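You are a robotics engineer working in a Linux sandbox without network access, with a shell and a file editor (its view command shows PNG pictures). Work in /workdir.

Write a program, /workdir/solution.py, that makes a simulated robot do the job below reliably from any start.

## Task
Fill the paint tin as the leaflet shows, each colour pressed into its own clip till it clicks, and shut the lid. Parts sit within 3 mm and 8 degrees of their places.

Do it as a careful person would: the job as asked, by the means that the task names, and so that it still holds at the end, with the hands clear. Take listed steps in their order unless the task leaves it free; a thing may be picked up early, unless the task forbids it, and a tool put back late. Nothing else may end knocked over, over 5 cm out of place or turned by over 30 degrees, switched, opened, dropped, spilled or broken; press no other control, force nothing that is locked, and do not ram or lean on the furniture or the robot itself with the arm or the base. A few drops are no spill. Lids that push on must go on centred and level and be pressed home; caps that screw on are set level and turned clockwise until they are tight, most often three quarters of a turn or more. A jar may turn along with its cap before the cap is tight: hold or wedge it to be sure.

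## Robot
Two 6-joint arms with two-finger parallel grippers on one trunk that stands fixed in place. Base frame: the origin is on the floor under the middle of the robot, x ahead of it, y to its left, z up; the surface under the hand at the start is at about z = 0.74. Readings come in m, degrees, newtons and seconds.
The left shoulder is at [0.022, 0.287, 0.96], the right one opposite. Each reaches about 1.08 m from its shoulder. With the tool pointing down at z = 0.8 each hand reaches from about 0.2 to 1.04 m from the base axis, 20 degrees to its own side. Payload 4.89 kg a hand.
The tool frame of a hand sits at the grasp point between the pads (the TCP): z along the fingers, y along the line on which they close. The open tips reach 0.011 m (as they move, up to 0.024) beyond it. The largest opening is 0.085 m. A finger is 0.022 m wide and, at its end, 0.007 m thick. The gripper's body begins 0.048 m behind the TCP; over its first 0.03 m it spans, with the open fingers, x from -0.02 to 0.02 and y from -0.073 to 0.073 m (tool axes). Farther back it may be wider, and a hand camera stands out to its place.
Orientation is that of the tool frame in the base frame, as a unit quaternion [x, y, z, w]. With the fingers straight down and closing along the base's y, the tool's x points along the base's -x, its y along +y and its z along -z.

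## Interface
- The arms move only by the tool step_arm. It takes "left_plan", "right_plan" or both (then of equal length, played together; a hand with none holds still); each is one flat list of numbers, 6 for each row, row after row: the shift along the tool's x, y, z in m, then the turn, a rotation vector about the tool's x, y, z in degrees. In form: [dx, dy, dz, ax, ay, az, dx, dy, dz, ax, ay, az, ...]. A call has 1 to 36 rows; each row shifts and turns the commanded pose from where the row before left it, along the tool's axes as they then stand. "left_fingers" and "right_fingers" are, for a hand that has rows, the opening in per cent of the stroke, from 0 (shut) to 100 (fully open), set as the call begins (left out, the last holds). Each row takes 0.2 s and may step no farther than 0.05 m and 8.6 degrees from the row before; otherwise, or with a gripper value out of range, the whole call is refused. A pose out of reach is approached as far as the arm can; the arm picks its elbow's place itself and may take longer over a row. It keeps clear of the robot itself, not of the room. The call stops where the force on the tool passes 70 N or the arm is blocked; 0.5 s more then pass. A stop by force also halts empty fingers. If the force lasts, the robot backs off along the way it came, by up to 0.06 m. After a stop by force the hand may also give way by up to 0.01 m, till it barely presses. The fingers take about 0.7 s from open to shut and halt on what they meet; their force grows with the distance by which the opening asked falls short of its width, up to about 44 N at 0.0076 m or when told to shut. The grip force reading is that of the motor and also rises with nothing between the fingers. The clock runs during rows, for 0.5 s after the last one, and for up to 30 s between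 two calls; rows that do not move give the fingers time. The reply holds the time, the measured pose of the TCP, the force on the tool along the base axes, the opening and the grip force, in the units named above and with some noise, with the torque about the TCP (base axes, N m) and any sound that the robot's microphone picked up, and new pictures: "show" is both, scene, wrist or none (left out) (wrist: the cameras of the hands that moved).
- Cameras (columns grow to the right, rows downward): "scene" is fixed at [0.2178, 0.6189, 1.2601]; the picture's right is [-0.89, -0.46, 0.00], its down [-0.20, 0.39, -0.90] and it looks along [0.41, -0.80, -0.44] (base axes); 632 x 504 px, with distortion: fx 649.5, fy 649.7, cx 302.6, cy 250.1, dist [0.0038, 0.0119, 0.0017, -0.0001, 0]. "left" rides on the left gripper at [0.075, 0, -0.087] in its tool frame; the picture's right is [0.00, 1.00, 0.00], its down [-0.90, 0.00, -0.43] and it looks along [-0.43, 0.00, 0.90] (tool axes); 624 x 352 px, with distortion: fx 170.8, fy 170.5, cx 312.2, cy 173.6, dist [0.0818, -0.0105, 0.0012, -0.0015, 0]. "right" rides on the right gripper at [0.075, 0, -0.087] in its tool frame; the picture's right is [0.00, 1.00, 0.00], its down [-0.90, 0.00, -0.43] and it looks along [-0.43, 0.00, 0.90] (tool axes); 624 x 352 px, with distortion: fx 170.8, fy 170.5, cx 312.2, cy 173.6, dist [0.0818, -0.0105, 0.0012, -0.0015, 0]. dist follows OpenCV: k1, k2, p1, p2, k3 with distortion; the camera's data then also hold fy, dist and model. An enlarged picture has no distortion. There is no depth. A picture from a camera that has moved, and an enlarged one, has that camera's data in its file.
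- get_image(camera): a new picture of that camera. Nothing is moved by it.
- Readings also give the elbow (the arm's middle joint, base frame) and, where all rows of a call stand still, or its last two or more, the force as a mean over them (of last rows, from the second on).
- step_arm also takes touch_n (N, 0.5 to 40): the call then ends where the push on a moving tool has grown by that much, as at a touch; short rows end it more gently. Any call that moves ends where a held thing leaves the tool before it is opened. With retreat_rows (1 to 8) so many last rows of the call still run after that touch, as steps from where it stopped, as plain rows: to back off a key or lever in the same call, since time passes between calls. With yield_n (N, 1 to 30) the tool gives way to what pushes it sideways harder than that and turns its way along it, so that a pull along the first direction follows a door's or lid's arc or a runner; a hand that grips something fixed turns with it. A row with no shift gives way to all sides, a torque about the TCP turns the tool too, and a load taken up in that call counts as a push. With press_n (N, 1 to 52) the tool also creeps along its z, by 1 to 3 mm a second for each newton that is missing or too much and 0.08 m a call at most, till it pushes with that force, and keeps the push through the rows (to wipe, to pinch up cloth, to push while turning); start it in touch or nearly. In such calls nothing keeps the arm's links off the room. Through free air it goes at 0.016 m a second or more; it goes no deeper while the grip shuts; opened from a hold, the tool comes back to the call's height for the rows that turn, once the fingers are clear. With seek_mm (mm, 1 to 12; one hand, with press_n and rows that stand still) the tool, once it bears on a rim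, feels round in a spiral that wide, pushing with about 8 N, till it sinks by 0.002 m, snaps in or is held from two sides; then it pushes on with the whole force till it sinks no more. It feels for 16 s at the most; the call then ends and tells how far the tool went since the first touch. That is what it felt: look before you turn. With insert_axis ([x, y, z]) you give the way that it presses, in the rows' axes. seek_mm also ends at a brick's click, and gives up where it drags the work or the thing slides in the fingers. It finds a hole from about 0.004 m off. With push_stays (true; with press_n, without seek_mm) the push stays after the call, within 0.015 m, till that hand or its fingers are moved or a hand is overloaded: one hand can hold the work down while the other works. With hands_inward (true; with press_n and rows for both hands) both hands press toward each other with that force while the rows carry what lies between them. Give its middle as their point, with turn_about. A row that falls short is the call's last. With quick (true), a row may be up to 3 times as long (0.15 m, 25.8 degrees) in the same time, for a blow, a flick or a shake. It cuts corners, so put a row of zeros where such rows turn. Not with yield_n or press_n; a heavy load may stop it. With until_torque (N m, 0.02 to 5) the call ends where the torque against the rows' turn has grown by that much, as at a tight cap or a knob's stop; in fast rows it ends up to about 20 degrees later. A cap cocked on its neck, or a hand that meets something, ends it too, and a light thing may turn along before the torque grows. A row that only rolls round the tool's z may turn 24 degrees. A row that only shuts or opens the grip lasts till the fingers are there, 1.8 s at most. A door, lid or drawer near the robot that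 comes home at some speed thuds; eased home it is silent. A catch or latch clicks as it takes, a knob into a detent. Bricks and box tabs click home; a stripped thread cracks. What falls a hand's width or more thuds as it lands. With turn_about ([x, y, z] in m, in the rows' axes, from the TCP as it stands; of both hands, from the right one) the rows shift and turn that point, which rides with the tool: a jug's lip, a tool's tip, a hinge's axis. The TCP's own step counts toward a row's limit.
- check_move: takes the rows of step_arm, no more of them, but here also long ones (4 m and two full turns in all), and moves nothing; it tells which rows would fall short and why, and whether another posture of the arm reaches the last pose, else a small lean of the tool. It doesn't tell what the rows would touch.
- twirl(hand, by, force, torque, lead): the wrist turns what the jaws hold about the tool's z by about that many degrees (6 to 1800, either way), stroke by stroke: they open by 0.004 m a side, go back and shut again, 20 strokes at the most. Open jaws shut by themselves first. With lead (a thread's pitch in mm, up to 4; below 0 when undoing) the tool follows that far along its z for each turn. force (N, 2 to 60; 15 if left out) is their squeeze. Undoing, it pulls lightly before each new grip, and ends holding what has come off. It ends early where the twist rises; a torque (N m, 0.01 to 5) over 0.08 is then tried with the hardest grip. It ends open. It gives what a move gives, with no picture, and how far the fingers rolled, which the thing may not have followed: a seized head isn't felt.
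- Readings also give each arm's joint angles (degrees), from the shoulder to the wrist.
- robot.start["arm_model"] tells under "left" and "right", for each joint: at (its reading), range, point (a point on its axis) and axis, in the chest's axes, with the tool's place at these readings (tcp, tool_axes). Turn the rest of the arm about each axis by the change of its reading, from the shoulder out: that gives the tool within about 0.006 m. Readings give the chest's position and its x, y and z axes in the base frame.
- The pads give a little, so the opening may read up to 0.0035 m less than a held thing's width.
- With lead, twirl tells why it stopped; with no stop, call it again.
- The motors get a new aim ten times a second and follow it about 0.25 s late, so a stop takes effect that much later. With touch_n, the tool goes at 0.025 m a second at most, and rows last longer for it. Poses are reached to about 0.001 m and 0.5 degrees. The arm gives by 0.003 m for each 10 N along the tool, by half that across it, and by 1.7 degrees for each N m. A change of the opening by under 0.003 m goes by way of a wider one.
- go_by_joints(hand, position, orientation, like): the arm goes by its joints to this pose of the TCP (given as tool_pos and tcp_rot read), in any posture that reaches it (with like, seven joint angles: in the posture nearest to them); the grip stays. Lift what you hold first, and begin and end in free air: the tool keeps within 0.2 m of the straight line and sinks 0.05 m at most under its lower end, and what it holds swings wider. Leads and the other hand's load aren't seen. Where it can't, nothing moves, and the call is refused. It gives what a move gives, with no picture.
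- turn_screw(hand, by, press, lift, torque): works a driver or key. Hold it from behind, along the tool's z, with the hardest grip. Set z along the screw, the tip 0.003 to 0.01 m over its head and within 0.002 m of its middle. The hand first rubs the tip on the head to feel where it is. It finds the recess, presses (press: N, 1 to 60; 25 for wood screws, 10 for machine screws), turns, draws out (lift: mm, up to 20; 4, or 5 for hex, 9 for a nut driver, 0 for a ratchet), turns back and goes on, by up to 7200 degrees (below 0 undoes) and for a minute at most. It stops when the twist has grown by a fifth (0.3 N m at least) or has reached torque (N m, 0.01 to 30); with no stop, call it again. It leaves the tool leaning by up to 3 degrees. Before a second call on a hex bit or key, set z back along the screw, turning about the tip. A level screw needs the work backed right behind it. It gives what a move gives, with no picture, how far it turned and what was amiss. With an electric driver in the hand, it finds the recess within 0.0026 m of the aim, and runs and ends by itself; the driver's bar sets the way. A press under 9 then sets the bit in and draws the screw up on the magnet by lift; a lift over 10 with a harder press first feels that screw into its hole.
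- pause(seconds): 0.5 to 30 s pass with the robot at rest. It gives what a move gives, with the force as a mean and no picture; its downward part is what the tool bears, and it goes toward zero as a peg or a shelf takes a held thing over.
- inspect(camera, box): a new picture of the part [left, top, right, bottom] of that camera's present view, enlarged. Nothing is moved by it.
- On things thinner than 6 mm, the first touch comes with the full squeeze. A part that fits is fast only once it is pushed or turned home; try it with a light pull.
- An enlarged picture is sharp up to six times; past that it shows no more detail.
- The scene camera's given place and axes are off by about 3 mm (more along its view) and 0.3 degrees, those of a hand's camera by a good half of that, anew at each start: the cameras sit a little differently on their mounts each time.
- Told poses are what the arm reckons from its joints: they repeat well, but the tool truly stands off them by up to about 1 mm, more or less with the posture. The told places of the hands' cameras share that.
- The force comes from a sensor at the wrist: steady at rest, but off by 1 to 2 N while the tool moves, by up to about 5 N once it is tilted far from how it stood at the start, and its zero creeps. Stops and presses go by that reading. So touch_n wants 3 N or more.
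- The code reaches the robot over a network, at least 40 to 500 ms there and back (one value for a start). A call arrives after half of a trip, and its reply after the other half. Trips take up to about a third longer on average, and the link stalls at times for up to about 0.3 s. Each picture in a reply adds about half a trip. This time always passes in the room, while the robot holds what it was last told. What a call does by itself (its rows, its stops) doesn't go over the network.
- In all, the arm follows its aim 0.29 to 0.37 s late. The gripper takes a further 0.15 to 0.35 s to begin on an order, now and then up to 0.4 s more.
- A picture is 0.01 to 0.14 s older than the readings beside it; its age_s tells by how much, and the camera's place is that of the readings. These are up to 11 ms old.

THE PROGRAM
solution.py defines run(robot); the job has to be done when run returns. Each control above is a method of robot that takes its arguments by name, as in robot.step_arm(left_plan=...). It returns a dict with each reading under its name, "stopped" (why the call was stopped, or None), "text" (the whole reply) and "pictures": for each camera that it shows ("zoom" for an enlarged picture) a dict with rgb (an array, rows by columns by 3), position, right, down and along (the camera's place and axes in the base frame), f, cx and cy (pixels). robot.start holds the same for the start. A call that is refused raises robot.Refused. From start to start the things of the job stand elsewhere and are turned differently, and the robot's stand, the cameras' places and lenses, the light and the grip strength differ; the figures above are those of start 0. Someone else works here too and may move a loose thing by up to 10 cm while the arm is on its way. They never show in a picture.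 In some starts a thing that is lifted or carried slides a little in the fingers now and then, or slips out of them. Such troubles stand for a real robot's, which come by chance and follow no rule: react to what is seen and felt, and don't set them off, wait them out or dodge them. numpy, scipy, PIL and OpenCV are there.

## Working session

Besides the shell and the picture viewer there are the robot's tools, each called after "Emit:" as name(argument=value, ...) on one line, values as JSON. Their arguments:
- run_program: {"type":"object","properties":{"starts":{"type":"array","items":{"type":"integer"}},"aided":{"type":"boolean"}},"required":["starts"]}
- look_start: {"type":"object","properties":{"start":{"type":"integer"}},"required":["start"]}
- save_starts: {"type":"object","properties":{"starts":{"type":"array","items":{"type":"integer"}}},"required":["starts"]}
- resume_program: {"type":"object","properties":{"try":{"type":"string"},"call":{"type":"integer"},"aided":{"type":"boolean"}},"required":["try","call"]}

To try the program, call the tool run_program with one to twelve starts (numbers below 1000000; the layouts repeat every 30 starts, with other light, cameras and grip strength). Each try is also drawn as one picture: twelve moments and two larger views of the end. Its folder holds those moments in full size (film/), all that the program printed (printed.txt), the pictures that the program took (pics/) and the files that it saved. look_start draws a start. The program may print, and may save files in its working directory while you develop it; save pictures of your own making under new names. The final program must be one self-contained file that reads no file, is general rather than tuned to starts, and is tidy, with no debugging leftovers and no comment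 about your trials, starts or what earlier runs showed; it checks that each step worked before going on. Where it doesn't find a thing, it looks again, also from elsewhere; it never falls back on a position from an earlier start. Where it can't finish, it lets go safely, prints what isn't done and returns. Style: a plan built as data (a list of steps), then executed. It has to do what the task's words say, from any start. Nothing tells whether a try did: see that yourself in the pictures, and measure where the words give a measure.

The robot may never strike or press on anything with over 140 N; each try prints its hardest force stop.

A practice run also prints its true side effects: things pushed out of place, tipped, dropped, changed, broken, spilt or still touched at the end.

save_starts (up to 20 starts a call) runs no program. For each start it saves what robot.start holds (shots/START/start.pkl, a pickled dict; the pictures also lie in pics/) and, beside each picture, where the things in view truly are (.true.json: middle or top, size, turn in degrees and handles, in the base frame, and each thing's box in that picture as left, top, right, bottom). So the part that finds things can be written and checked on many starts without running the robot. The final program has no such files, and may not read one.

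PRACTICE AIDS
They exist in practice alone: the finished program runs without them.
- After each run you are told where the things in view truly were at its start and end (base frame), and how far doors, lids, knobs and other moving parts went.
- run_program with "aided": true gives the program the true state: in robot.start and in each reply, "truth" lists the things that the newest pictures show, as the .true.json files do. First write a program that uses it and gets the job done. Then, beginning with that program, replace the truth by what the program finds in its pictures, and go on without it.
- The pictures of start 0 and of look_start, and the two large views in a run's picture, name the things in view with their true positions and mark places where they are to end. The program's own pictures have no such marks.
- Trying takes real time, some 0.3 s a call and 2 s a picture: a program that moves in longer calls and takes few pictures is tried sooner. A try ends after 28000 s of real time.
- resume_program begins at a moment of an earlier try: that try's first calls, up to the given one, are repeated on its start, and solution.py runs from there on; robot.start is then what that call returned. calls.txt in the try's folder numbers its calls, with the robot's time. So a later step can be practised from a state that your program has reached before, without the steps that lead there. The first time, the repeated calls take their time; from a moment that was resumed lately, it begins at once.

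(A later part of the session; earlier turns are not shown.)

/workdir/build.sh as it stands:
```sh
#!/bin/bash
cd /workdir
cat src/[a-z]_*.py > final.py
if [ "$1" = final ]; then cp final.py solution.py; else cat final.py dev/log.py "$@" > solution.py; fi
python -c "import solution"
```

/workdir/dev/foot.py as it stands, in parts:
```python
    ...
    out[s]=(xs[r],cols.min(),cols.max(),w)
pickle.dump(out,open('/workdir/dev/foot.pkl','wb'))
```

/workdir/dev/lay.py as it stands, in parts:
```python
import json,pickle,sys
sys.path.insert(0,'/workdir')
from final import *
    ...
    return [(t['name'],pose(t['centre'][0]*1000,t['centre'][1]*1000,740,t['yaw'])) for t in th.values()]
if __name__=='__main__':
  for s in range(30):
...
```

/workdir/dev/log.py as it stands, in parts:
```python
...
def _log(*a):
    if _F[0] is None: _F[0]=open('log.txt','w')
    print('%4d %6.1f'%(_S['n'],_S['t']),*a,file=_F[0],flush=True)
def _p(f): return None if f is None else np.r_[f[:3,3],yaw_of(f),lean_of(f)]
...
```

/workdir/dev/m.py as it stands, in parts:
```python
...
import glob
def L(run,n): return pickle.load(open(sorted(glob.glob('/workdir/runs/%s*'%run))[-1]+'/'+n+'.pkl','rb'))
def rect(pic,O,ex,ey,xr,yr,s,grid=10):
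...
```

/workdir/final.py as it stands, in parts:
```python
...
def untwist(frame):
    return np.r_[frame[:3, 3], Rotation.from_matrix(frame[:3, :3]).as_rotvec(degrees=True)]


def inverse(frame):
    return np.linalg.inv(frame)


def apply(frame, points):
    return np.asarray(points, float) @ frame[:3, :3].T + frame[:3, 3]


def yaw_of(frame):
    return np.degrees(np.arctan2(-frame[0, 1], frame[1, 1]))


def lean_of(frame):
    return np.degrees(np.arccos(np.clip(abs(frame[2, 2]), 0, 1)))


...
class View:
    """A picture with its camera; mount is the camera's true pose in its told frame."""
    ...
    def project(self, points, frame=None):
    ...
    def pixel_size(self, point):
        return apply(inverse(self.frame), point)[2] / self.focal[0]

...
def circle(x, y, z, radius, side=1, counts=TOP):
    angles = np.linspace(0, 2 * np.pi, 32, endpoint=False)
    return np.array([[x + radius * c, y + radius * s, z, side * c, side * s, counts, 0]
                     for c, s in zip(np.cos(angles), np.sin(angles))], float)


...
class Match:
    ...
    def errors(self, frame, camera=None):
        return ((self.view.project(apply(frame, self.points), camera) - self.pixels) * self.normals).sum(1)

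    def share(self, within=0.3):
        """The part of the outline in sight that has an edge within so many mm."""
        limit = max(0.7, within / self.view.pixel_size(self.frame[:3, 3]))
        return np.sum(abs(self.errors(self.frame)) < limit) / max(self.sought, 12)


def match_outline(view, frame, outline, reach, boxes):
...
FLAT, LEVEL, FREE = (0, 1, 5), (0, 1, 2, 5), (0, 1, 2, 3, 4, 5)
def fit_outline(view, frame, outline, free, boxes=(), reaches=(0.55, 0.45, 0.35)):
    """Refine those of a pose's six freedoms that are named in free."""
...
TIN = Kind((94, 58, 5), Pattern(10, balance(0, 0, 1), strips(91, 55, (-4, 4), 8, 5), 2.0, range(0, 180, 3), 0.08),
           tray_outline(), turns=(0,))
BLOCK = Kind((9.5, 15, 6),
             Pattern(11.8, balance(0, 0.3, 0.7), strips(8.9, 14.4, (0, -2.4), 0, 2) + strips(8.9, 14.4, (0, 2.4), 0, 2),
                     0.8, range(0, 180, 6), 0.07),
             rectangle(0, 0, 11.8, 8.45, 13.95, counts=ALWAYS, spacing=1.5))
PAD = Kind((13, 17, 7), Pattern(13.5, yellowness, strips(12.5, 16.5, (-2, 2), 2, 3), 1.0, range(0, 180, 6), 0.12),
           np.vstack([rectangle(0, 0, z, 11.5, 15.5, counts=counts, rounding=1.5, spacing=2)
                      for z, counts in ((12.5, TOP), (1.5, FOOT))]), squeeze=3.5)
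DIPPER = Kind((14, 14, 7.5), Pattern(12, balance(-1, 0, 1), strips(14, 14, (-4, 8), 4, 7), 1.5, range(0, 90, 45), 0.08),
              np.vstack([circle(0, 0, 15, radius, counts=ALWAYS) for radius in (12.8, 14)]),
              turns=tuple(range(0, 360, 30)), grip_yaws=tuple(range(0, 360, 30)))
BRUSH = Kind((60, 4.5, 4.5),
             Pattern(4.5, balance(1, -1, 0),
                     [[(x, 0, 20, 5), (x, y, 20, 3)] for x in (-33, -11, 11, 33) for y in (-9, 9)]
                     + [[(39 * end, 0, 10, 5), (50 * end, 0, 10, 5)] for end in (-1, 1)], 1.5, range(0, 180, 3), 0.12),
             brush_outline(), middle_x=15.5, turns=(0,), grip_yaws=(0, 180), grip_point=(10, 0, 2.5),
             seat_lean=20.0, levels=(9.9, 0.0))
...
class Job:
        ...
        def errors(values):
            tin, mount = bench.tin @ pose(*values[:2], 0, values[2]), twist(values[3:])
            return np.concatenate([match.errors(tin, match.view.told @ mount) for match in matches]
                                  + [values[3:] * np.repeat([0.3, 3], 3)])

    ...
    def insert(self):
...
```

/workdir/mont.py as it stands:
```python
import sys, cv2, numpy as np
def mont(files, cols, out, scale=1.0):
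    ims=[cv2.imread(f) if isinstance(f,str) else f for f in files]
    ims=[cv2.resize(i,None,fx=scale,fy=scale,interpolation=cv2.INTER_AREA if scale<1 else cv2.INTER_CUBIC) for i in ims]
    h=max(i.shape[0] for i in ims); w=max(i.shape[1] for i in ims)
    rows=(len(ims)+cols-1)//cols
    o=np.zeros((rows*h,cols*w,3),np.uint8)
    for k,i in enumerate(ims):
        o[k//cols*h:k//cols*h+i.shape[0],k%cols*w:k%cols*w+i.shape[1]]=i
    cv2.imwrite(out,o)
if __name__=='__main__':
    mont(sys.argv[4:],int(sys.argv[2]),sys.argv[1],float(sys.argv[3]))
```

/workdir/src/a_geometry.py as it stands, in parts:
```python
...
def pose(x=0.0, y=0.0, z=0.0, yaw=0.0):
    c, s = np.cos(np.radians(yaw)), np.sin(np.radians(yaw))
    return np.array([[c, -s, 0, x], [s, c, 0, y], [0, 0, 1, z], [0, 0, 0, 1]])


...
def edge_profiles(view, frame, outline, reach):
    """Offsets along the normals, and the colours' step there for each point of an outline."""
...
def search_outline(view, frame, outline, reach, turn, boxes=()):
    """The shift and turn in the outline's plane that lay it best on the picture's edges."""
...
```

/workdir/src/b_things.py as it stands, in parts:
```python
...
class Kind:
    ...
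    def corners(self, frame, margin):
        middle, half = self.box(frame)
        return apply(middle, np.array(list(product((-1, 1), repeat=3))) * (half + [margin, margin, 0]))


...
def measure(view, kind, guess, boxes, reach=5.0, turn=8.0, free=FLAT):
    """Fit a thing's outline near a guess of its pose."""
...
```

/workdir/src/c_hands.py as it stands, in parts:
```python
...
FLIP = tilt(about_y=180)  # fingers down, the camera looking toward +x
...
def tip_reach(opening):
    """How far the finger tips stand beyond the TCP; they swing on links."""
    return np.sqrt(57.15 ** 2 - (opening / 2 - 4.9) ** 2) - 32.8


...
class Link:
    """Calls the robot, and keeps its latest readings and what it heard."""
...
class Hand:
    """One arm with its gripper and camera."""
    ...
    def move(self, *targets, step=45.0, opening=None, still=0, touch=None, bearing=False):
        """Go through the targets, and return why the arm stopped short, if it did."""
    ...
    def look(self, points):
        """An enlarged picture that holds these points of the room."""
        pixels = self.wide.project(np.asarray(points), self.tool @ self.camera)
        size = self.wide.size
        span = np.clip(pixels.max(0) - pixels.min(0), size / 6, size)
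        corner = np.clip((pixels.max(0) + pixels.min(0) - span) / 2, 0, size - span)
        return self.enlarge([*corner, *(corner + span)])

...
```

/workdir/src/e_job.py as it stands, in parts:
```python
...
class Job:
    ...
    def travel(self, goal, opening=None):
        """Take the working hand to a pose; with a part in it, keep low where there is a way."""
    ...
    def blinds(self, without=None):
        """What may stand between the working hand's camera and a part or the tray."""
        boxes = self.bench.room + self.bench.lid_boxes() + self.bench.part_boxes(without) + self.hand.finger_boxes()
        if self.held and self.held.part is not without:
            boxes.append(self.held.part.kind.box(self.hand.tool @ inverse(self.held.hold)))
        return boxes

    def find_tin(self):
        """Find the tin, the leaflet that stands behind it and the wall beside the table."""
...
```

```bash
cd /workdir && cat > dev/r.py <<'EOF'
import sys,pickle,glob; sys.path.insert(0,'/workdir'); sys.path.insert(0,'/workdir/dev')
from final import *
from lay import truth
from mont import mont
np.set_printoptions(precision=2,suppress=True,linewidth=200)
K=dict(block=BLOCK,pad=PAD,dipper=DIPPER,brush=BRUSH,tin=TIN)
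def rd(run): return sorted(glob.glob('/workdir/runs/%s'%run)+glob.glob('/workdir/runs/%s_*'%run))[-1]
def V(run,n):
    d=pickle.load(open(rd(run)+'/p%04d.pkl'%n,'rb')); p=dict(d['pic']); p['rgb']=cv2.imdecode(p['rgb'],1)
    v=View(p,d['mount']); v.tool=d['tool']; v.opening=d['opening']; v.n=n; v.mount=d['mount']; v.age=p['age_s']; return v
def M(run):
    out=[]
    with open(rd(run)+'/meas.pkl','rb') as f:
        while True:
            try: out.append(pickle.load(f))
            except EOFError: return out
def P(f): return np.r_[f[:3,3],yaw_of(f),lean_of(f)]
def draw(v,m=None,txt=''):
    im=np.ascontiguousarray(v.rgb[:,:,::-1].astype(np.uint8))
    if m is not None and len(m.points):
        lim=max(0.7,0.3/v.pixel_size(m.frame[:3,3]))
        for (u,w),e in zip(v.project(apply(m.frame,m.points)),m.errors(m.frame)):
            cv2.circle(im,(int(round(u)),int(round(w))),1,(0,255,0) if abs(e)<lim else (0,0,255),-1)
    im=np.ascontiguousarray(im[::-1,::-1]); cv2.putText(im,'%d %s'%(v.n,txt),(3,14),0,0.5,(0,255,255),1); return im
if __name__=='__main__':
    run=sys.argv[1]; ms=M(run); ims=[]
    for n in map(int,sys.argv[4:]):
        v=V(run,n); c=[m for m in ms if m['n']==n]
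        if c:
            m=max(c,key=lambda m:m['share']); ims.append(draw(v,match_outline(v,m['frame'],K[m['kind']].outline,0.35,m['boxes']),'%s %s %.2f'%(m['who'],m['kind'],m['share'])))
        else: ims.append(draw(v))
    mont(ims,int(sys.argv[2]),'/workdir/v/a.png',float(sys.argv[3]))
EOF
python dev/r.py 011 3 0.85 8 14 16 26 39 49 27 66 67; cd dev; python - <<'EOF'
from r import *
for m in M('011'):
    if m['who']=='calibrate':
        v=V('011',m['n']); f=fit_outline(v,m['frame'],TIN.outline,FREE,m['boxes'])
        print(v.size,v.focal,v.middle,v.age,P(v.tool),P(m['frame']),P(f.frame),f.frame[:2,2]*57.3,round(f.share(),2),untwist(inverse(v.tool)@v.told))
EOF
```

```text
[624 350] [396.3 396.3] [393.1 316.7] 0.03 [ 807.7  -114.3   915.    -88.38    0.26] [763.73 -86.92 739.24 -88.61   0.  ] [763.72 -86.91 739.19 -88.6    0.12] [0.04 0.11] 0.97 [ 74.47  -0.22 -87.8  -19.95 -19.96  88.28]
[624 350] [423.3 423.3] [255.1 331.7] 0.03 [ 774.3  -135.2   949.8   -28.82    0.11] [765.51 -86.7  739.36 -88.63   0.  ] [765.51 -86.69 739.36 -88.64   0.08] [-0.04  0.07] 0.93 [ 75.41   0.02 -87.46 -19.96 -19.93  88.27]
[624 350] [373.8 373.8] [369.8 312.1] 0.047 [772.3  -36.   915.3   31.58   0.26] [766.56 -85.58 739.21 -88.62   0.  ] [766.58 -85.59 739.18 -88.6    0.12] [-0.12 -0.02] 0.95 [ 75.52   0.07 -87.47 -20.04 -19.96  88.37]
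[624 350] [450.2 450.2] [232.4 338.6] 0.033 [806.7  -55.   949.8   91.46   0.16] [768.95 -86.32 738.76 -88.54   0.  ] [768.97 -86.31 738.77 -88.5    0.21] [0.2  0.07] 0.72 [ 74.92   0.16 -87.6  -20.   -19.93  88.39]
[624 350] [378.6 378.6] [376.8 314. ] 0.043 [ 721.5  -106.    915.5   151.4     0.23] [767.3  -86.53 739.79 -88.53   0.  ] [767.31 -86.51 739.94 -88.51   0.34] [0.05 0.34] 0.79 [ 74.94   0.28 -87.69 -19.98 -19.98  88.3 ]
```

View /workdir/v/a.png

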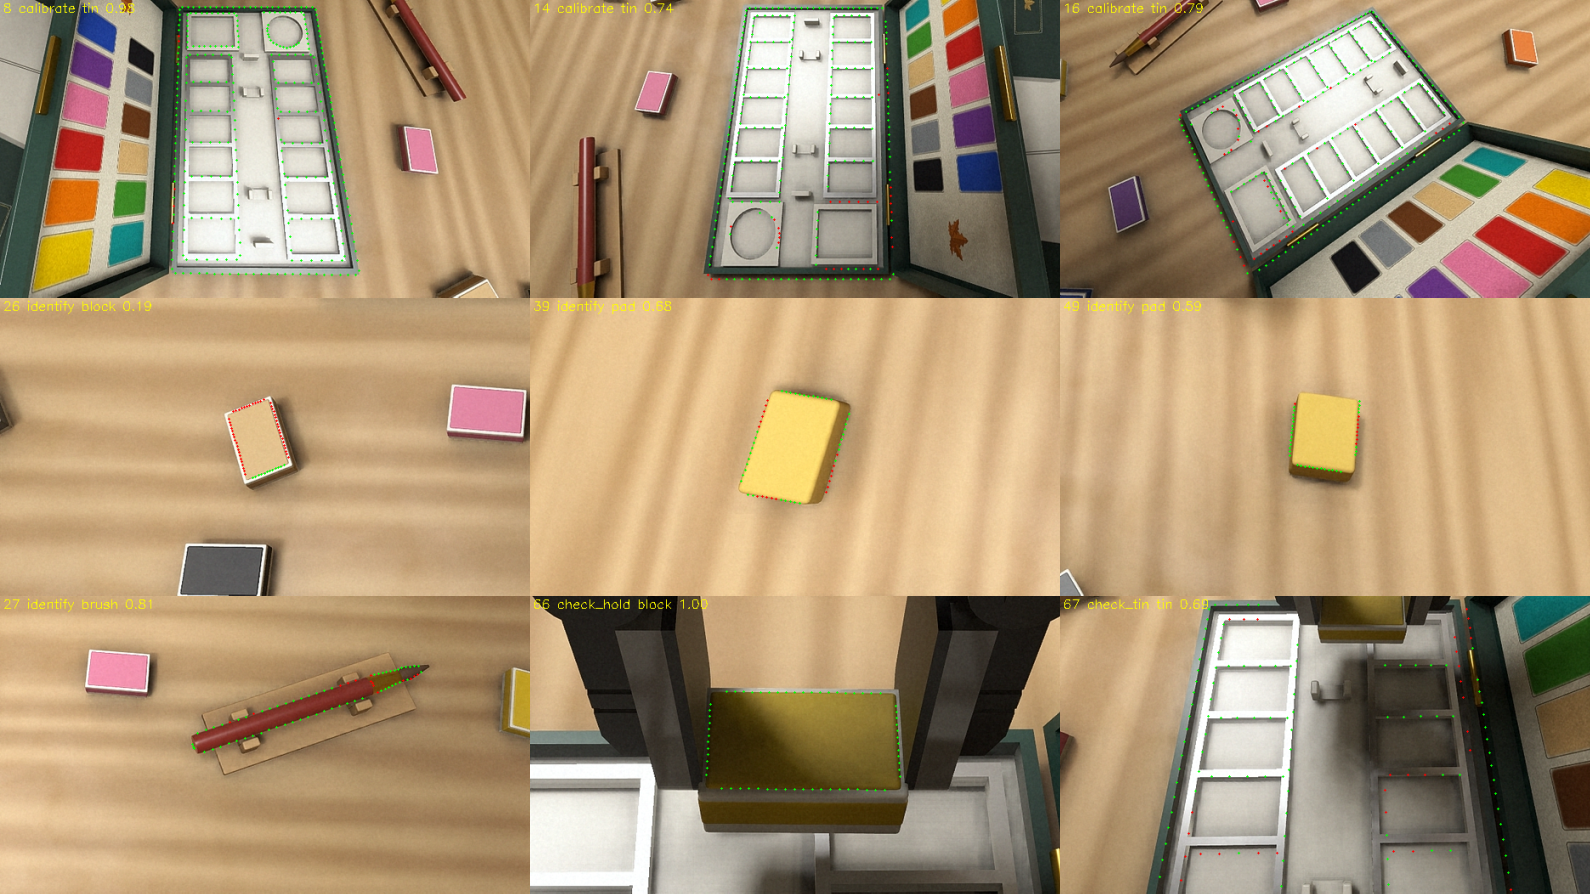

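```bash
cd /workdir && cat > dev/e5.py <<'EOF'
def run(robot):
    job=Job(robot)
    def fingers(h):
        for o in (85,40):
            h.move(opening=o,still=5)
            t=tip_reach(o)
            h.look(apply(h.tool,[[x,y,t+z] for x in(-11,11) for y in(-o/2-14,o/2+14) for z in(8,-42)]))
    fingers(job.hands[1])
    job.find_tin(); R=job.hands[0]; fingers(R)
    tin=job.bench.tin
    for yaw in (0,180):
        job.travel(tin@pose(0,0,0,yaw)@pose(50,0,70)@FLIP)
        _log('tool',_p(R.tool))
        for k in range(5):
            v=R.look(TIN.corners(tin,4)); _log('told',_p(v.told@inverse(R.camera)),job.link.readings['pictures']['zoom']['age_s'])
            measure(v,TIN,tin,job.blinds(),6,2,FREE)
            if k>1: robot.pause(seconds=0.5)
    fingers(R)
EOF
./build.sh dev/e5.py
```

```text
(no output)
```

Emit:
run_program(starts=[0,31,52])

```text
start 0: the program crashed; ended at 33 s after 16 calls; force stops 0; side effects: none; picture: runs/012_start0/film.png
truly, at the start (base frame, m): paint tin middle [0.765, -0.085, 0.747], turned -89.0 degrees; travel brush middle [0.631, -0.16, 0.754], turned -72.0 degrees; dabbing pad middle [0.767, 0.213, 0.747], turned -9.0 degrees; water dipper middle [0.559, -0.358, 0.747], turned -146.0 degrees; watercolour block middle [0.633, -0.264, 0.746], turned -106.0 degrees; watercolour block middle [0.798, 0.096, 0.746], turned 51.0 degrees; watercolour block middle [0.507, -0.242, 0.746], turned -148.0 degrees; watercolour block middle [0.649, -0.067, 0.746], turned -5.0 degrees; watercolour block middle [0.751, -0.237, 0.746], turned -95.0 degrees; watercolour block middle [0.787, -0.292, 0.746], turned -30.0 degrees; watercolour block middle [0.531, 0.099, 0.746], turned -133.0 degrees; watercolour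 block middle [0.806, -0.382, 0.746], turned 149.0 degrees; watercolour block middle [0.638, 0.021, 0.746], turned -68.0 degrees; watercolour block middle [0.735, -0.307, 0.746], turned -38.0 degrees; watercolour block middle [0.653, 0.14, 0.746], turned 122.0 degrees; watercolour block middle [0.589, 0.029, 0.746], turned 179.0 degrees
truly, at the end (base frame, m): paint tin middle [0.765, -0.085, 0.747], turned -89.0 degrees; travel brush middle [0.631, -0.16, 0.754], turned -72.0 degrees; dabbing pad middle [0.767, 0.213, 0.747], turned -9.0 degrees; water dipper middle [0.559, -0.358, 0.747], turned -146.0 degrees; watercolour block middle [0.633, -0.264, 0.746], turned -106.0 degrees; watercolour block middle [0.798, 0.096, 0.746], turned 51.0 degrees; watercolour block middle [0.507, -0.242, 0.746], turned -148.0 degrees; watercolour block middle [0.649, -0.067, 0.746], turned -5.0 degrees; watercolour block middle [0.751, -0.237, 0.746], turned -95.0 degrees; watercolour block middle [0.787, -0.292, 0.746], turned -30.0 degrees; watercolour block middle [0.531, 0.099, 0.746], turned -133.0 degrees; watercolour block middle [0.806, -0.382, 0.746], turned 149.0 degrees; watercolour block middle [0.638, 0.021, 0.746], turned -68.0 degrees; watercolour block middle [0.735, -0.307, 0.746], turned -38.0 degrees; watercolour block middle [0.653, 0.14, 0.746], turned 122.0 degrees; watercolour block middle [0.589, 0.029, 0.746], turned 179.0 degrees
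Traceback (most recent call last):
  File "solution.py", line 1251, in run
    measure(v,TIN,tin,job.blinds(),6,2,FREE)
    ~~~~~~~^^^^^^^^^^^^^^^^^^^^^^^^^^^^^^^^^
  File "solution.py", line 1210, in measure
    import sys; who=[f.name for f in _tb.extract_stack()[:-1] if hasattr(Job,f.name)][-1]
                    ~~~~~~~~~~~~~~~~~~~~~~~~~~~~~~~~~~~~~~~~~~~~~~~~~~~~~~~~~~~~~~~~~^^^^
IndexError: list index out of range

start 31: the program crashed; ended at 29 s after 16 calls; force stops 0; side effects: none; picture: runs/012_start31/film.png
truly, at the start (base frame, m): paint tin middle [0.654, -0.13, 0.747], turned -89.0 degrees; travel brush middle [0.507, -0.115, 0.754], turned -90.0 degrees; dabbing pad middle [0.424, -0.177, 0.747], turned 101.0 degrees; water dipper middle [0.485, 0.0, 0.747], turned 139.0 degrees; watercolour block middle [0.553, -0.021, 0.746], turned 0.0 degrees; watercolour block middle [0.549, 0.092, 0.746], turned 76.0 degrees; watercolour block middle [0.701, -0.376, 0.746], turned -3.0 degrees; watercolour block middle [0.562, -0.212, 0.746], turned 16.0 degrees; watercolour block middle [0.362, -0.026, 0.746], turned -86.0 degrees; watercolour block middle [0.683, -0.295, 0.746], turned -78.0 degrees; watercolour block middle [0.678, 0.071, 0.746], turned -90.0 degrees; watercolour block middle [0.572, -0.283, 0.746], turned -113.0 degrees; watercolour block middle [0.696, 0.001, 0.746], turned -83.0 degrees; watercolour block middle [0.496, -0.221, 0.746], turned 14.0 degrees; watercolour block middle [0.412, -0.114, 0.746], turned -78.0 degrees; watercolour block middle [0.448, -0.292, 0.746], turned 136.0 degrees
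truly, at the end (base frame, m): paint tin middle [0.654, -0.13, 0.747], turned -89.0 degrees; travel brush middle [0.507, -0.115, 0.754], turned -90.0 degrees; dabbing pad middle [0.424, -0.177, 0.747], turned 101.0 degrees; water dipper middle [0.485, 0.0, 0.747], turned 139.0 degrees; watercolour block middle [0.553, -0.021, 0.746], turned 0.0 degrees; watercolour block middle [0.549, 0.092, 0.746], turned 76.0 degrees; watercolour block middle [0.701, -0.376, 0.746], turned -3.0 degrees; watercolour block middle [0.562, -0.212, 0.746], turned 16.0 degrees; watercolour block middle [0.362, -0.026, 0.746], turned -86.0 degrees; watercolour block middle [0.683, -0.295, 0.746], turned -78.0 degrees; watercolour block middle [0.678, 0.071, 0.746], turned -90.0 degrees; watercolour block middle [0.572, -0.283, 0.746], turned -113.0 degrees; watercolour block middle [0.696, 0.001, 0.746], turned -83.0 degrees; watercolour block middle [0.496, -0.221, 0.746], turned 14.0 degrees; watercolour block middle [0.412, -0.114, 0.746], turned -78.0 degrees; watercolour block middle [0.448, -0.292, 0.746], turned 136.0 degrees
Traceback (most recent call last):
  File "solution.py", line 1251, in run
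    measure(v,TIN,tin,job.blinds(),6,2,FREE)
    ~~~~~~~^^^^^^^^^^^^^^^^^^^^^^^^^^^^^^^^^
  File "solution.py", line 1210, in measure
    import sys; who=[f.name for f in _tb.extract_stack()[:-1] if hasattr(Job,f.name)][-1]
                    ~~~~~~~~~~~~~~~~~~~~~~~~~~~~~~~~~~~~~~~~~~~~~~~~~~~~~~~~~~~~~~~~~^^^^
IndexError: list index out of range

start 52: the program crashed; ended at 49 s after 24 calls; force stops 0; side effects: none; picture: runs/012_start52/film.png
truly, at the start (base frame, m): paint tin middle [0.63, -0.089, 0.747], turned -95.0 degrees; travel brush middle [0.52, -0.076, 0.754], turned -74.0 degrees; dabbing pad middle [0.44, -0.015, 0.747], turned -142.0 degrees; water dipper middle [0.702, -0.301, 0.747], turned 117.0 degrees; watercolour block middle [0.532, -0.297, 0.746], turned 98.0 degrees; watercolour block middle [0.502, 0.048, 0.746], turned 44.0 degrees; watercolour block middle [0.594, -0.258, 0.746], turned -38.0 degrees; watercolour block middle [0.623, 0.175, 0.746], turned -95.0 degrees; watercolour block middle [0.474, -0.248, 0.746], turned 157.0 degrees; watercolour block middle [0.423, -0.241, 0.746], turned 20.0 degrees; watercolour block middle [0.69, 0.133, 0.746], turned -71.0 degrees; watercolour block middle [0.525, -0.2, 0.746], turned 149.0 degrees; watercolour block middle [0.652, -0.228, 0.746], turned -20.0 degrees; watercolour block middle [0.571, -0.365, 0.746], turned -30.0 degrees; watercolour block middle [0.594, 0.07, 0.746], turned 1.0 degrees; watercolour block middle [0.357, -0.246, 0.746], turned 118.0 degrees
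truly, at the end (base frame, m): paint tin middle [0.63, -0.089, 0.747], turned -95.0 degrees; travel brush middle [0.52, -0.076, 0.754], turned -74.0 degrees; dabbing pad middle [0.44, -0.015, 0.747], turned -142.0 degrees; water dipper middle [0.702, -0.301, 0.747], turned 117.0 degrees; watercolour block middle [0.532, -0.297, 0.746], turned 98.0 degrees; watercolour block middle [0.502, 0.048, 0.746], turned 44.0 degrees; watercolour block middle [0.594, -0.258, 0.746], turned -38.0 degrees; watercolour block middle [0.623, 0.175, 0.746], turned -95.0 degrees; watercolour block middle [0.474, -0.248, 0.746], turned 157.0 degrees; watercolour block middle [0.423, -0.241, 0.746], turned 20.0 degrees; watercolour block middle [0.69, 0.133, 0.746], turned -71.0 degrees; watercolour block middle [0.525, -0.2, 0.746], turned 149.0 degrees; watercolour block middle [0.652, -0.228, 0.746], turned -20.0 degrees; watercolour block middle [0.571, -0.365, 0.746], turned -30.0 degrees; watercolour block middle [0.594, 0.07, 0.746], turned 1.0 degrees; watercolour block middle [0.357, -0.246, 0.746], turned 118.0 degrees
Traceback (most recent call last):
  File "solution.py", line 1251, in run
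    measure(v,TIN,tin,job.blinds(),6,2,FREE)
    ~~~~~~~^^^^^^^^^^^^^^^^^^^^^^^^^^^^^^^^^
  File "solution.py", line 1210, in measure
    import sys; who=[f.name for f in _tb.extract_stack()[:-1] if hasattr(Job,f.name)][-1]
                    ~~~~~~~~~~~~~~~~~~~~~~~~~~~~~~~~~~~~~~~~~~~~~~~~~~~~~~~~~~~~~~~~~^^^^
IndexError: list index out of range
```

```bash
cd /workdir && for s in 0 31; do grep -A30 tool runs/012_start$s/log.txt | sed 's/ d \[.*//' | tr -s ' ' | paste -sd' ' | sed 's/ [0-9]* [0-9.]* t/\nt/g'; done; ls runs/012_start0; cat runs/012_start0/printed.txt | tail
```

```text
tool [ 767.9 -135.5 810.3 -88.38 0.26] 
told [ 767.89 -135.67 810.28 -88.47 0.18] 0.04

tool [ 656. -179.8 809.3 -89.11 0.16] 
told [ 656.15 -180.1 809.09 -89.09 0.21] 0.046
calls.txt
film
film.png
log.txt
meas.pkl
p0002.pkl
p0004.pkl
p0007.pkl
p0008.pkl
p0010.pkl
p0012.pkl
p0014.pkl
p0016.pkl
pics
printed.txt
solution.py
  File "<frozen runpy>", line 88, in _run_code
  File "solution.py", line 1251, in run
    measure(v,TIN,tin,job.blinds(),6,2,FREE)
    ~~~~~~~^^^^^^^^^^^^^^^^^^^^^^^^^^^^^^^^^
  File "solution.py", line 1210, in measure
    import sys; who=[f.name for f in _tb.extract_stack()[:-1] if hasattr(Job,f.name)][-1]
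                    ~~~~~~~~~~~~~~~~~~~~~~~~~~~~~~~~~~~~~~~~~~~~~~~~~~~~~~~~~~~~~~~~~^^^^
IndexError: list index out of range
```

```bash
cd /workdir && sed -i 's/import sys; who=\[f.name for f in _tb.extract_stack()\[:-1\] if hasattr(Job,f.name)\]\[-1\]/who=(["?"]+[f.name for f in _tb.extract_stack()[:-1] if hasattr(Job,f.name)])[-1]/' dev/log.py && cut -c1-120 runs/012_start52/log.txt | tr -s ' '; cd dev && python - <<'EOF'
from r import *
ims=[draw(V('012_start%d'%s,n)) for s,ns in ((0,(2,4,14)),(31,(12,4,14)),(52,(20,4,22))) for n in ns]
mont(ims,3,'/workdir/v/a.png',0.85)
EOF
```

```text
 4 5.5 find_tin cpu 0
 4 5.5 park cpu 0
 8 15.9 measure spot_tin tin share 0.21/332 [ 766.75 -136.99 740. 68.23 0. ] d [-5.32 7.51 0. 0. 
 8 15.9 measure spot_tin tin share 0.22/335 [ 770.86 -126.86 740. -113.93 0. ] d [-5.53 -6.16 0. 0. 
 9 15.9 measure spot_tin tin share 0.21/331 [ 801.59 -124.22 740. 15.02 0. ] d [12.87 12.58 0. 0. 
 9 15.9 measure spot_tin tin share 0.21/331 [ 802.9 -125.01 740. -163.05 0. ] d [-13.81 -11.37 0. 
 10 15.9 measure spot_tin tin share 0.21/332 [ 817.43 -109.18 740. -5.77 0. ] d [-9.84 -4.77 0. 0. 
 10 15.9 measure spot_tin tin share 0.20/323 [ 836.65 -102.55 740. 175.39 0. ] d [-9.38 -1.86 0. 0. 
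 13 25.4 measure spot_tin tin share 0.23/332 [ 813.81 -76.39 740. -172.1 0. ] d [11.81 -5.9 0. 0. 
 13 25.4 measure spot_tin tin share 0.21/332 [820.51 -73.65 740. -9.17 0. ] d [-5.26 9. 0. 0. 0. 
 14 25.4 measure spot_tin tin share 0.15/332 [ 884.44 -286.76 740. 163.6 0. ] d [12.39 13.48 0. 0. 
 14 25.4 measure spot_tin tin share 0.17/331 [ 885.04 -286.81 740. -15.79 0. ] d [-11.81 -13.31 0. 
 15 25.4 measure spot_tin tin share 0.23/333 [806.27 -91.23 740. 47.7 0. ] d [ 8.66 2.69 0. 0. 0. 
 15 25.4 measure spot_tin tin share 0.27/342 [ 807.75 -88.58 740. -131.53 0. ] d [-11.69 -2.9 0. 
 18 33.6 measure spot_tin tin share 0.45/335 [ 628.33 -100.76 740. 85.04 0. ] d [-9.28 -0.25 0. 0. 
 18 33.6 measure spot_tin tin share 0.63/347 [629.13 -91.94 740. -94.99 0. ] d [ 0.43 0.58 0. 0. 0. 
 18 33.6 map_room cpu 8
 18 33.6 room [(array([ 890.95, -159.94, 862.5 ]), array([ 20., 282., 153.])), (array([ 629.13, -695.94, 740. ])
 23 48.1 tool [ 624.9 -141.4 810.6 -95.11 0.16]
 24 48.1 told [ 624.83 -141.46 810.46 -95.01 0.16] 0.04
```

View /workdir/v/a.png

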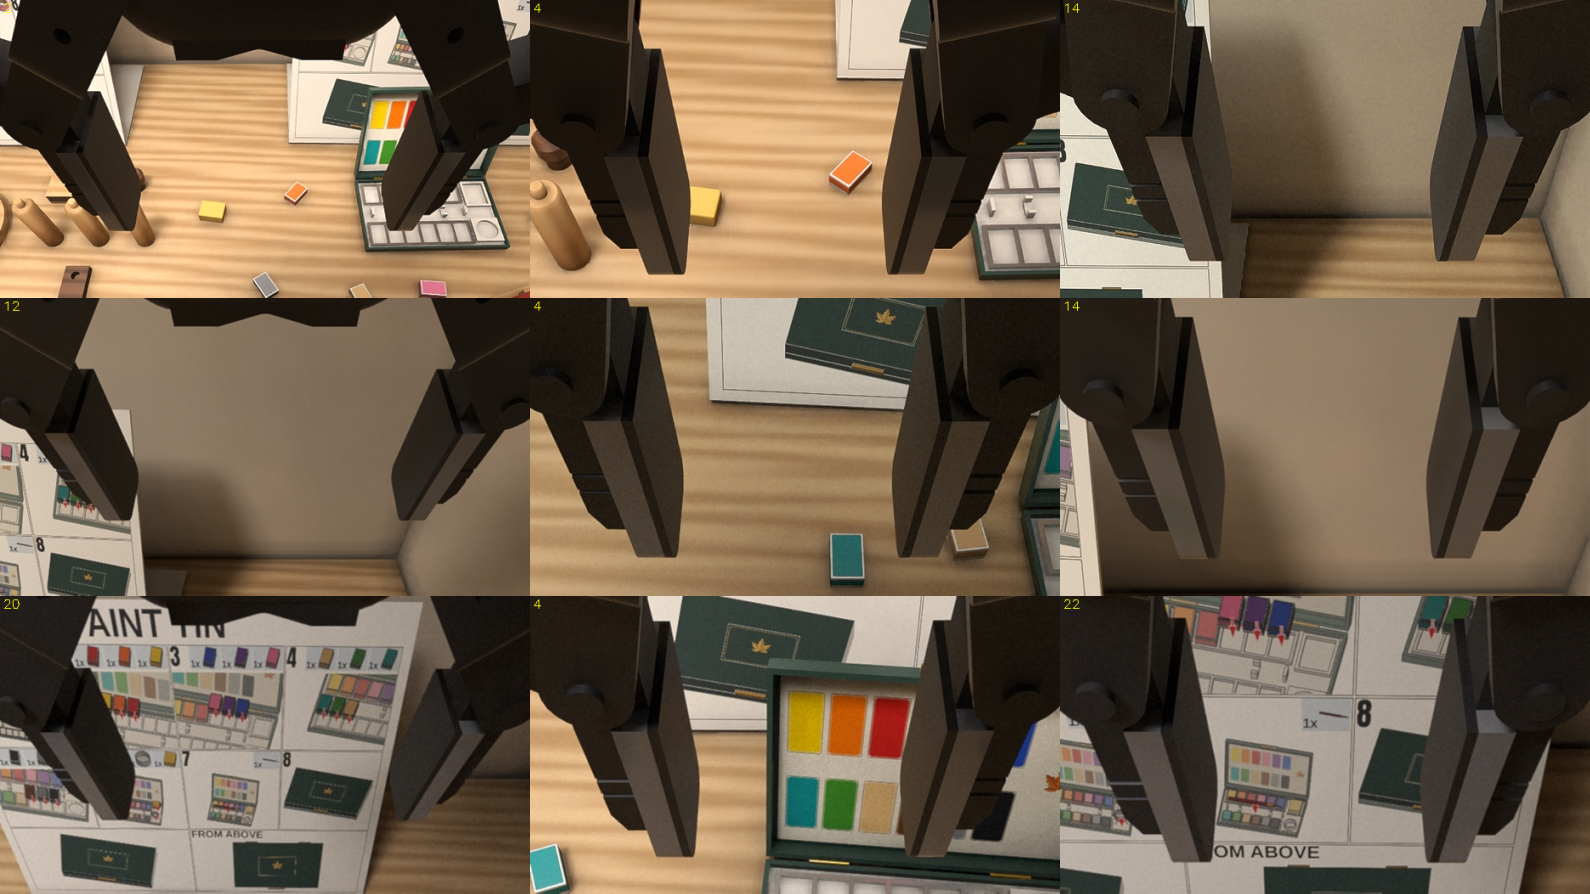

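```bash
cd /workdir/dev && cat > fg.py <<'EOF'
from r import *
# frame: x along tool y, y along tool z, z along tool x
FACE=np.array([[0,0,1,11],[1,0,0,0],[0,1,0,0],[0,0,0,1.]])
def outl(o,g):
    a,b,c,L,far=g; rows=[];ids=[]
    for s in(-1,1):
        for t in np.arange(-34,-2,2.):
            rows+=[[s*(o/2+b),t,0,s,0,0,0],[s*(o/2+c),t,0,s,0,0,0],[s*(o/2+far),t,-22,s,0,0,0]]; ids+=[1,2,4]
        for u in np.linspace(b+1.5,c-1.5,6):
            rows+=[[s*(o/2+u),0,0,0,1,0,0],[s*(o/2+u),-L,0,0,-1,0,0]]; ids+=[0,3]
    return np.array(rows),np.array(ids)
g=np.array([0,1.3,7.5,37.5,0])
for it in range(3):
  ims=[];res=[]
  for s,ns in ((0,(2,4,12,14)),(31,(2,4,12,14)),(52,(2,4,20,22))):
    for n in ns:
        v=V('012_start%d'%s,n); cam=np.eye(4); cam[:3,3]=[75,0,-87.5]; a=np.radians(25.5)
        st=pickle.load(open('/workdir/shots/0/start.pkl','rb'))
        class Rb: start=st
        cam=Hand(Link(Rb),'right').camera
        tool=v.told@inverse(cam); F=tool@pose(z=tip_reach(v.opening))@FACE
        o,ids=outl(v.opening,g)
        f=search_outline(v,F,o,4,0); m=fit_outline(v,f,o,(0,1,2),reaches=(0.9,0.6,0.4)); m6=fit_outline(v,m.frame,o,FREE)
        e=[]
        for k in range(5):
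            offs,st_=edge_profiles(v,m6.frame,o[ids==k],0.5); e.append(np.median(offs[st_.argmax(1)]))
        res.append(e)
        if it==2: print(s,n,v.opening,'%.2f %.2f'%(m.share(),m6.share()),untwist(inverse(F)@m.frame)[[2,0,1]],untwist(inverse(F)@m6.frame)[[2,0,1,5,3,4]],np.array(e))
        ims.append(draw(v,m6))
  d=np.mean(res,0); d[3]+=d[0]; d[0]=0; g=g+d; print(g)
print(untwist(cam))
EOF
python fg.py
```

```text
[ 0.    1.33  7.37 37.57 -0.06]
[ 0.    1.36  7.11 37.55 -0.07]
0 2 85.1 0.66 0.68 [-0.26  0.18  0.48] [-0.31  0.1   0.56  0.17 -0.13 -0.03] [ 0.    0.   -0.7  -0.03  0.  ]
0 4 39.6 0.63 0.63 [ 0.15  0.17 -1.13] [ 0.16  0.08 -1.15  0.21 -0.05 -0.05] [ 0.    0.   -0.55  0.04  0.  ]
0 12 85.1 0.64 0.75 [-0.39 -1.45 -2.62] [-0.53 -1.53 -2.51 -0.02 -0.34 -0.15] [-0.04  0.08 -0.68 -0.19  0.  ]
0 14 39.9 0.66 0.66 [ 0.16 -1.42 -4.48] [ 0.17 -1.44 -4.52 -0.05 -0.22 -0.09] [ 0.    0.   -0.58  0.02 -0.05]
31 2 85.1 0.43 0.53 [ 0.39  1.49 -3.82] [ 0.02  1.67 -4.09  0.29 -1.02  0.32] [-0.35  0.26 -0.15  0.    0.08]
31 4 40.5 0.52 0.57 [ 1.68  0.77 -5.41] [ 2.69  0.58 -5.25  0.52  1.8   0.42] [ 0.42  0.07 -0.51  0.    0.05]
31 12 85.1 0.70 0.71 [ 0.73  0.03 -1.2 ] [ 0.73 -0.03 -1.31 -0.09 -0.18 -0.13] [-0.27  0.   -0.61  0.    0.  ]
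31 14 40.099999999999994 0.62 0.63 [ 1.11  0.03 -2.22] [ 1.08  0.02 -2.27 -0.1  -0.09 -0.17] [ 0.58  0.   -0.57  0.   -0.05]
52 2 85.2 0.65 0.70 [-0.18 -1.44  0.85] [-0.16 -1.62  0.63  0.07 -0.02 -0.27] [ 0.    0.   -0.63  0.    0.  ]
52 4 40.4 0.68 0.68 [ 0.31 -1.48 -0.57] [ 0.35 -1.58 -0.55  0.14  0.06 -0.23] [-0.03  0.   -0.56  0.    0.  ]
52 20 85.2 0.54 0.56 [ 0.06  0.49 -3.38] [ 0.19  0.52 -3.31  0.05  0.41  0.08] [ 0.    0.07 -0.37  0.    0.  ]
52 22 40.0 0.66 0.66 [ 1.31 -0.19 -5.78] [ 1.37 -0.16 -5.87 -0.12  0.23 -0.06] [ 0.    0.   -0.61  0.05 -0.05]
[ 0.    1.4   6.56 37.57 -0.07]
[ 75.2   -0.2  -87.4  -19.98 -19.97  88.27]
```

```bash
cd /workdir/dev && sed -i 's/g=np.array(\[0,1.3,7.5,37.5,0\])/g=np.array([0,1.4,6.4,37.5,0])/; s/for it in range(3)/for it in range(5)/; s/it==2/it==4/' fg.py && echo "mont([ims[i] for i in (1,7,8,11)],2,'/workdir/v/a.png',1.2)" >> fg.py && python fg.py
```

```text
[ 0.    1.4   6.45 37.44 -0.06]
[ 0.    1.41  6.47 37.39 -0.06]
[ 0.    1.42  6.48 37.38 -0.05]
[ 0.    1.43  6.49 37.36 -0.05]
0 2 85.1 0.89 0.90 [-0.38  0.17  0.58] [-0.39  0.09  0.65  0.23 -0.03 -0.  ] [ 0.    0.    0.   -0.1   0.09]
0 4 39.6 0.89 0.90 [-0.11  0.17 -0.69] [-0.11  0.08 -0.69  0.22 -0.05 -0.05] [ 0.    0.05 -0.05  0.04  0.  ]
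0 12 85.1 0.92 0.93 [-0.48 -1.45 -2.55] [-0.57 -1.53 -2.48 -0.03 -0.27 -0.14] [0.   0.   0.   0.03 0.  ]
0 14 39.9 0.93 0.93 [-0.04 -1.43 -4.18] [-0.01 -1.45 -4.23 -0.04  0.06 -0.11] [ 0.    0.05 -0.09 -0.04  0.  ]
31 2 85.1 0.67 0.73 [ 1.15  1.25 -4.66] [ 1.29  1.31 -4.61  0.26  0.3   0.29] [ 0.09  0.    0.07  0.   -0.08]
31 4 40.5 0.65 0.67 [ 0.26  1.27 -4.07] [ 0.5   1.2  -4.04  0.34  0.43  0.45] [-0.05 -0.05  0.09  0.    0.  ]
31 12 85.1 0.95 0.95 [ 0.7   0.02 -1.33] [ 0.67 -0.04 -1.36 -0.1  -0.08 -0.17] [-0.13  0.    0.    0.    0.08]
31 14 40.099999999999994 0.89 0.89 [ 0.86  0.03 -2.12] [ 0.82  0.03 -2.17 -0.12 -0.12 -0.16] [-0.11  0.05 -0.05  0.    0.  ]
52 2 85.2 0.88 0.88 [-0.22 -1.42 -3.05] [-0.28 -1.66 -3.17  0.16 -0.16 -0.3 ] [ 0.    0.    0.   -0.19  0.08]
52 4 40.4 0.94 0.94 [ 0.03 -1.48 -0.3 ] [ 0.18 -1.59 -0.34  0.14  0.35 -0.24] [ 0.    0.   -0.05  0.    0.05]
52 20 85.2 0.68 0.70 [ 0.09  0.57 -3.61] [ 0.27  0.59 -3.5   0.15  0.55  0.15] [ 0.09  0.    0.15  0.   -0.08]
52 22 40.0 0.91 0.93 [ 1.13 -0.19 -5.43] [ 1.28 -0.17 -5.75 -0.1   0.41 -0.08] [0.03 0.   0.   0.29 0.  ]
[ 0.    1.44  6.5  37.36 -0.04]
[ 75.2   -0.2  -87.4  -19.98 -19.97  88.27]
```

View /workdir/v/a.png

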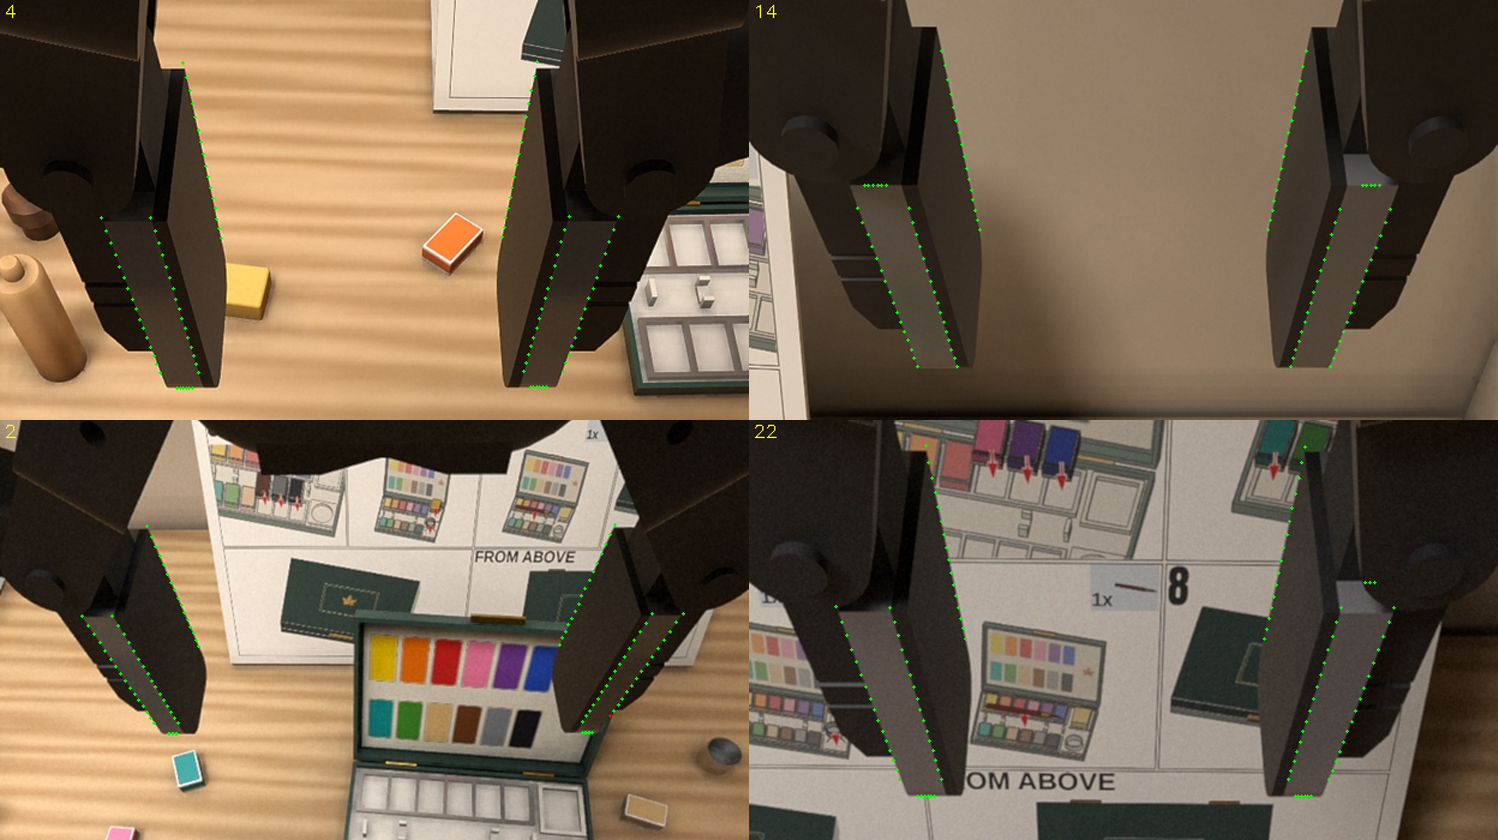

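```bash
cd /workdir/dev && sed -i 's/g=np.array(\[0,1.4,6.4,37.5,0\])/g=np.array([0,1.45,6.5,33.8,0])/; s/np.arange(-34,-2,2.)/np.arange(-31,-4,2.)/' fg.py && python fg.py
```

```text
[ 0.    1.47  6.51 33.85 -0.04]
[ 0.    1.45  6.52 33.94 -0.01]
[ 0.    1.46  6.53 34.01 -0.03]
[ 0.    1.47  6.52 34.09 -0.04]
0 2 85.1 0.94 0.99 [-0.43  0.17  0.93] [-0.55  0.1   0.97  0.21 -0.35 -0.01] [0.   0.   0.   0.   0.09]
0 4 39.6 0.96 1.00 [-0.22  0.16  0.12] [-0.46  0.09 -0.07  0.19 -0.79 -0.05] [-0.03  0.05 -0.05  0.    0.05]
0 12 85.1 0.99 0.99 [-0.53 -1.45 -2.23] [-0.67 -1.52 -2.3  -0.06 -0.43 -0.14] [-0.09  0.    0.    0.    0.  ]
0 14 39.9 1.00 0.99 [-0.18 -1.44 -3.28] [-0.42 -1.46 -3.52 -0.03 -0.84 -0.11] [-0.03  0.05 -0.05 -0.02  0.05]
31 2 85.1 0.68 0.70 [ 1.1   1.26 -5.94] [ 1.26  1.66 -6.65  0.1   0.26  0.78] [ 0.   -0.07  0.15  0.59  0.  ]
31 4 40.5 0.00 0.00 [  0.15   1.27 124.8 ] [  0.15   1.27 124.8   -0.    -0.     0.  ] [ 0.1   0.   -0.05 -0.45 -0.35]
31 12 85.1 1.00 1.00 [ 0.65  0.02 -4.61] [ 0.55 -0.07 -4.67 -0.13 -0.3  -0.22] [-0.09  0.    0.    0.    0.08]
31 14 40.099999999999994 0.99 0.99 [ 0.76  0.02 -5.32] [ 0.66  0.01 -5.44 -0.12 -0.37 -0.2 ] [-0.05  0.   -0.04  0.04  0.  ]
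52 2 85.2 0.91 0.98 [-0.27 -1.42 -2.82] [-0.43 -1.61 -2.84  0.1  -0.47 -0.25] [0.   0.   0.   0.   0.08]
52 4 40.4 0.94 0.99 [-0.07 -1.48 -3.77] [-0.23 -1.57 -3.79  0.13 -0.56 -0.21] [-0.05  0.05 -0.05  0.    0.05]
52 20 85.2 0.72 0.72 [ 0.04  0.56 -3.38] [ 0.19  0.61 -3.36 -0.08  0.46  0.05] [ 0.09  0.    0.    0.   -0.08]
52 22 40.0 0.99 0.99 [ 1.02 -0.18 -5.07] [ 0.92 -0.14 -5.1  -0.17 -0.33 -0.06] [0. 0. 0. 0. 0.]
[ 0.    1.47  6.51 34.09 -0.04]
[ 75.2   -0.2  -87.4  -19.98 -19.97  88.27]
```

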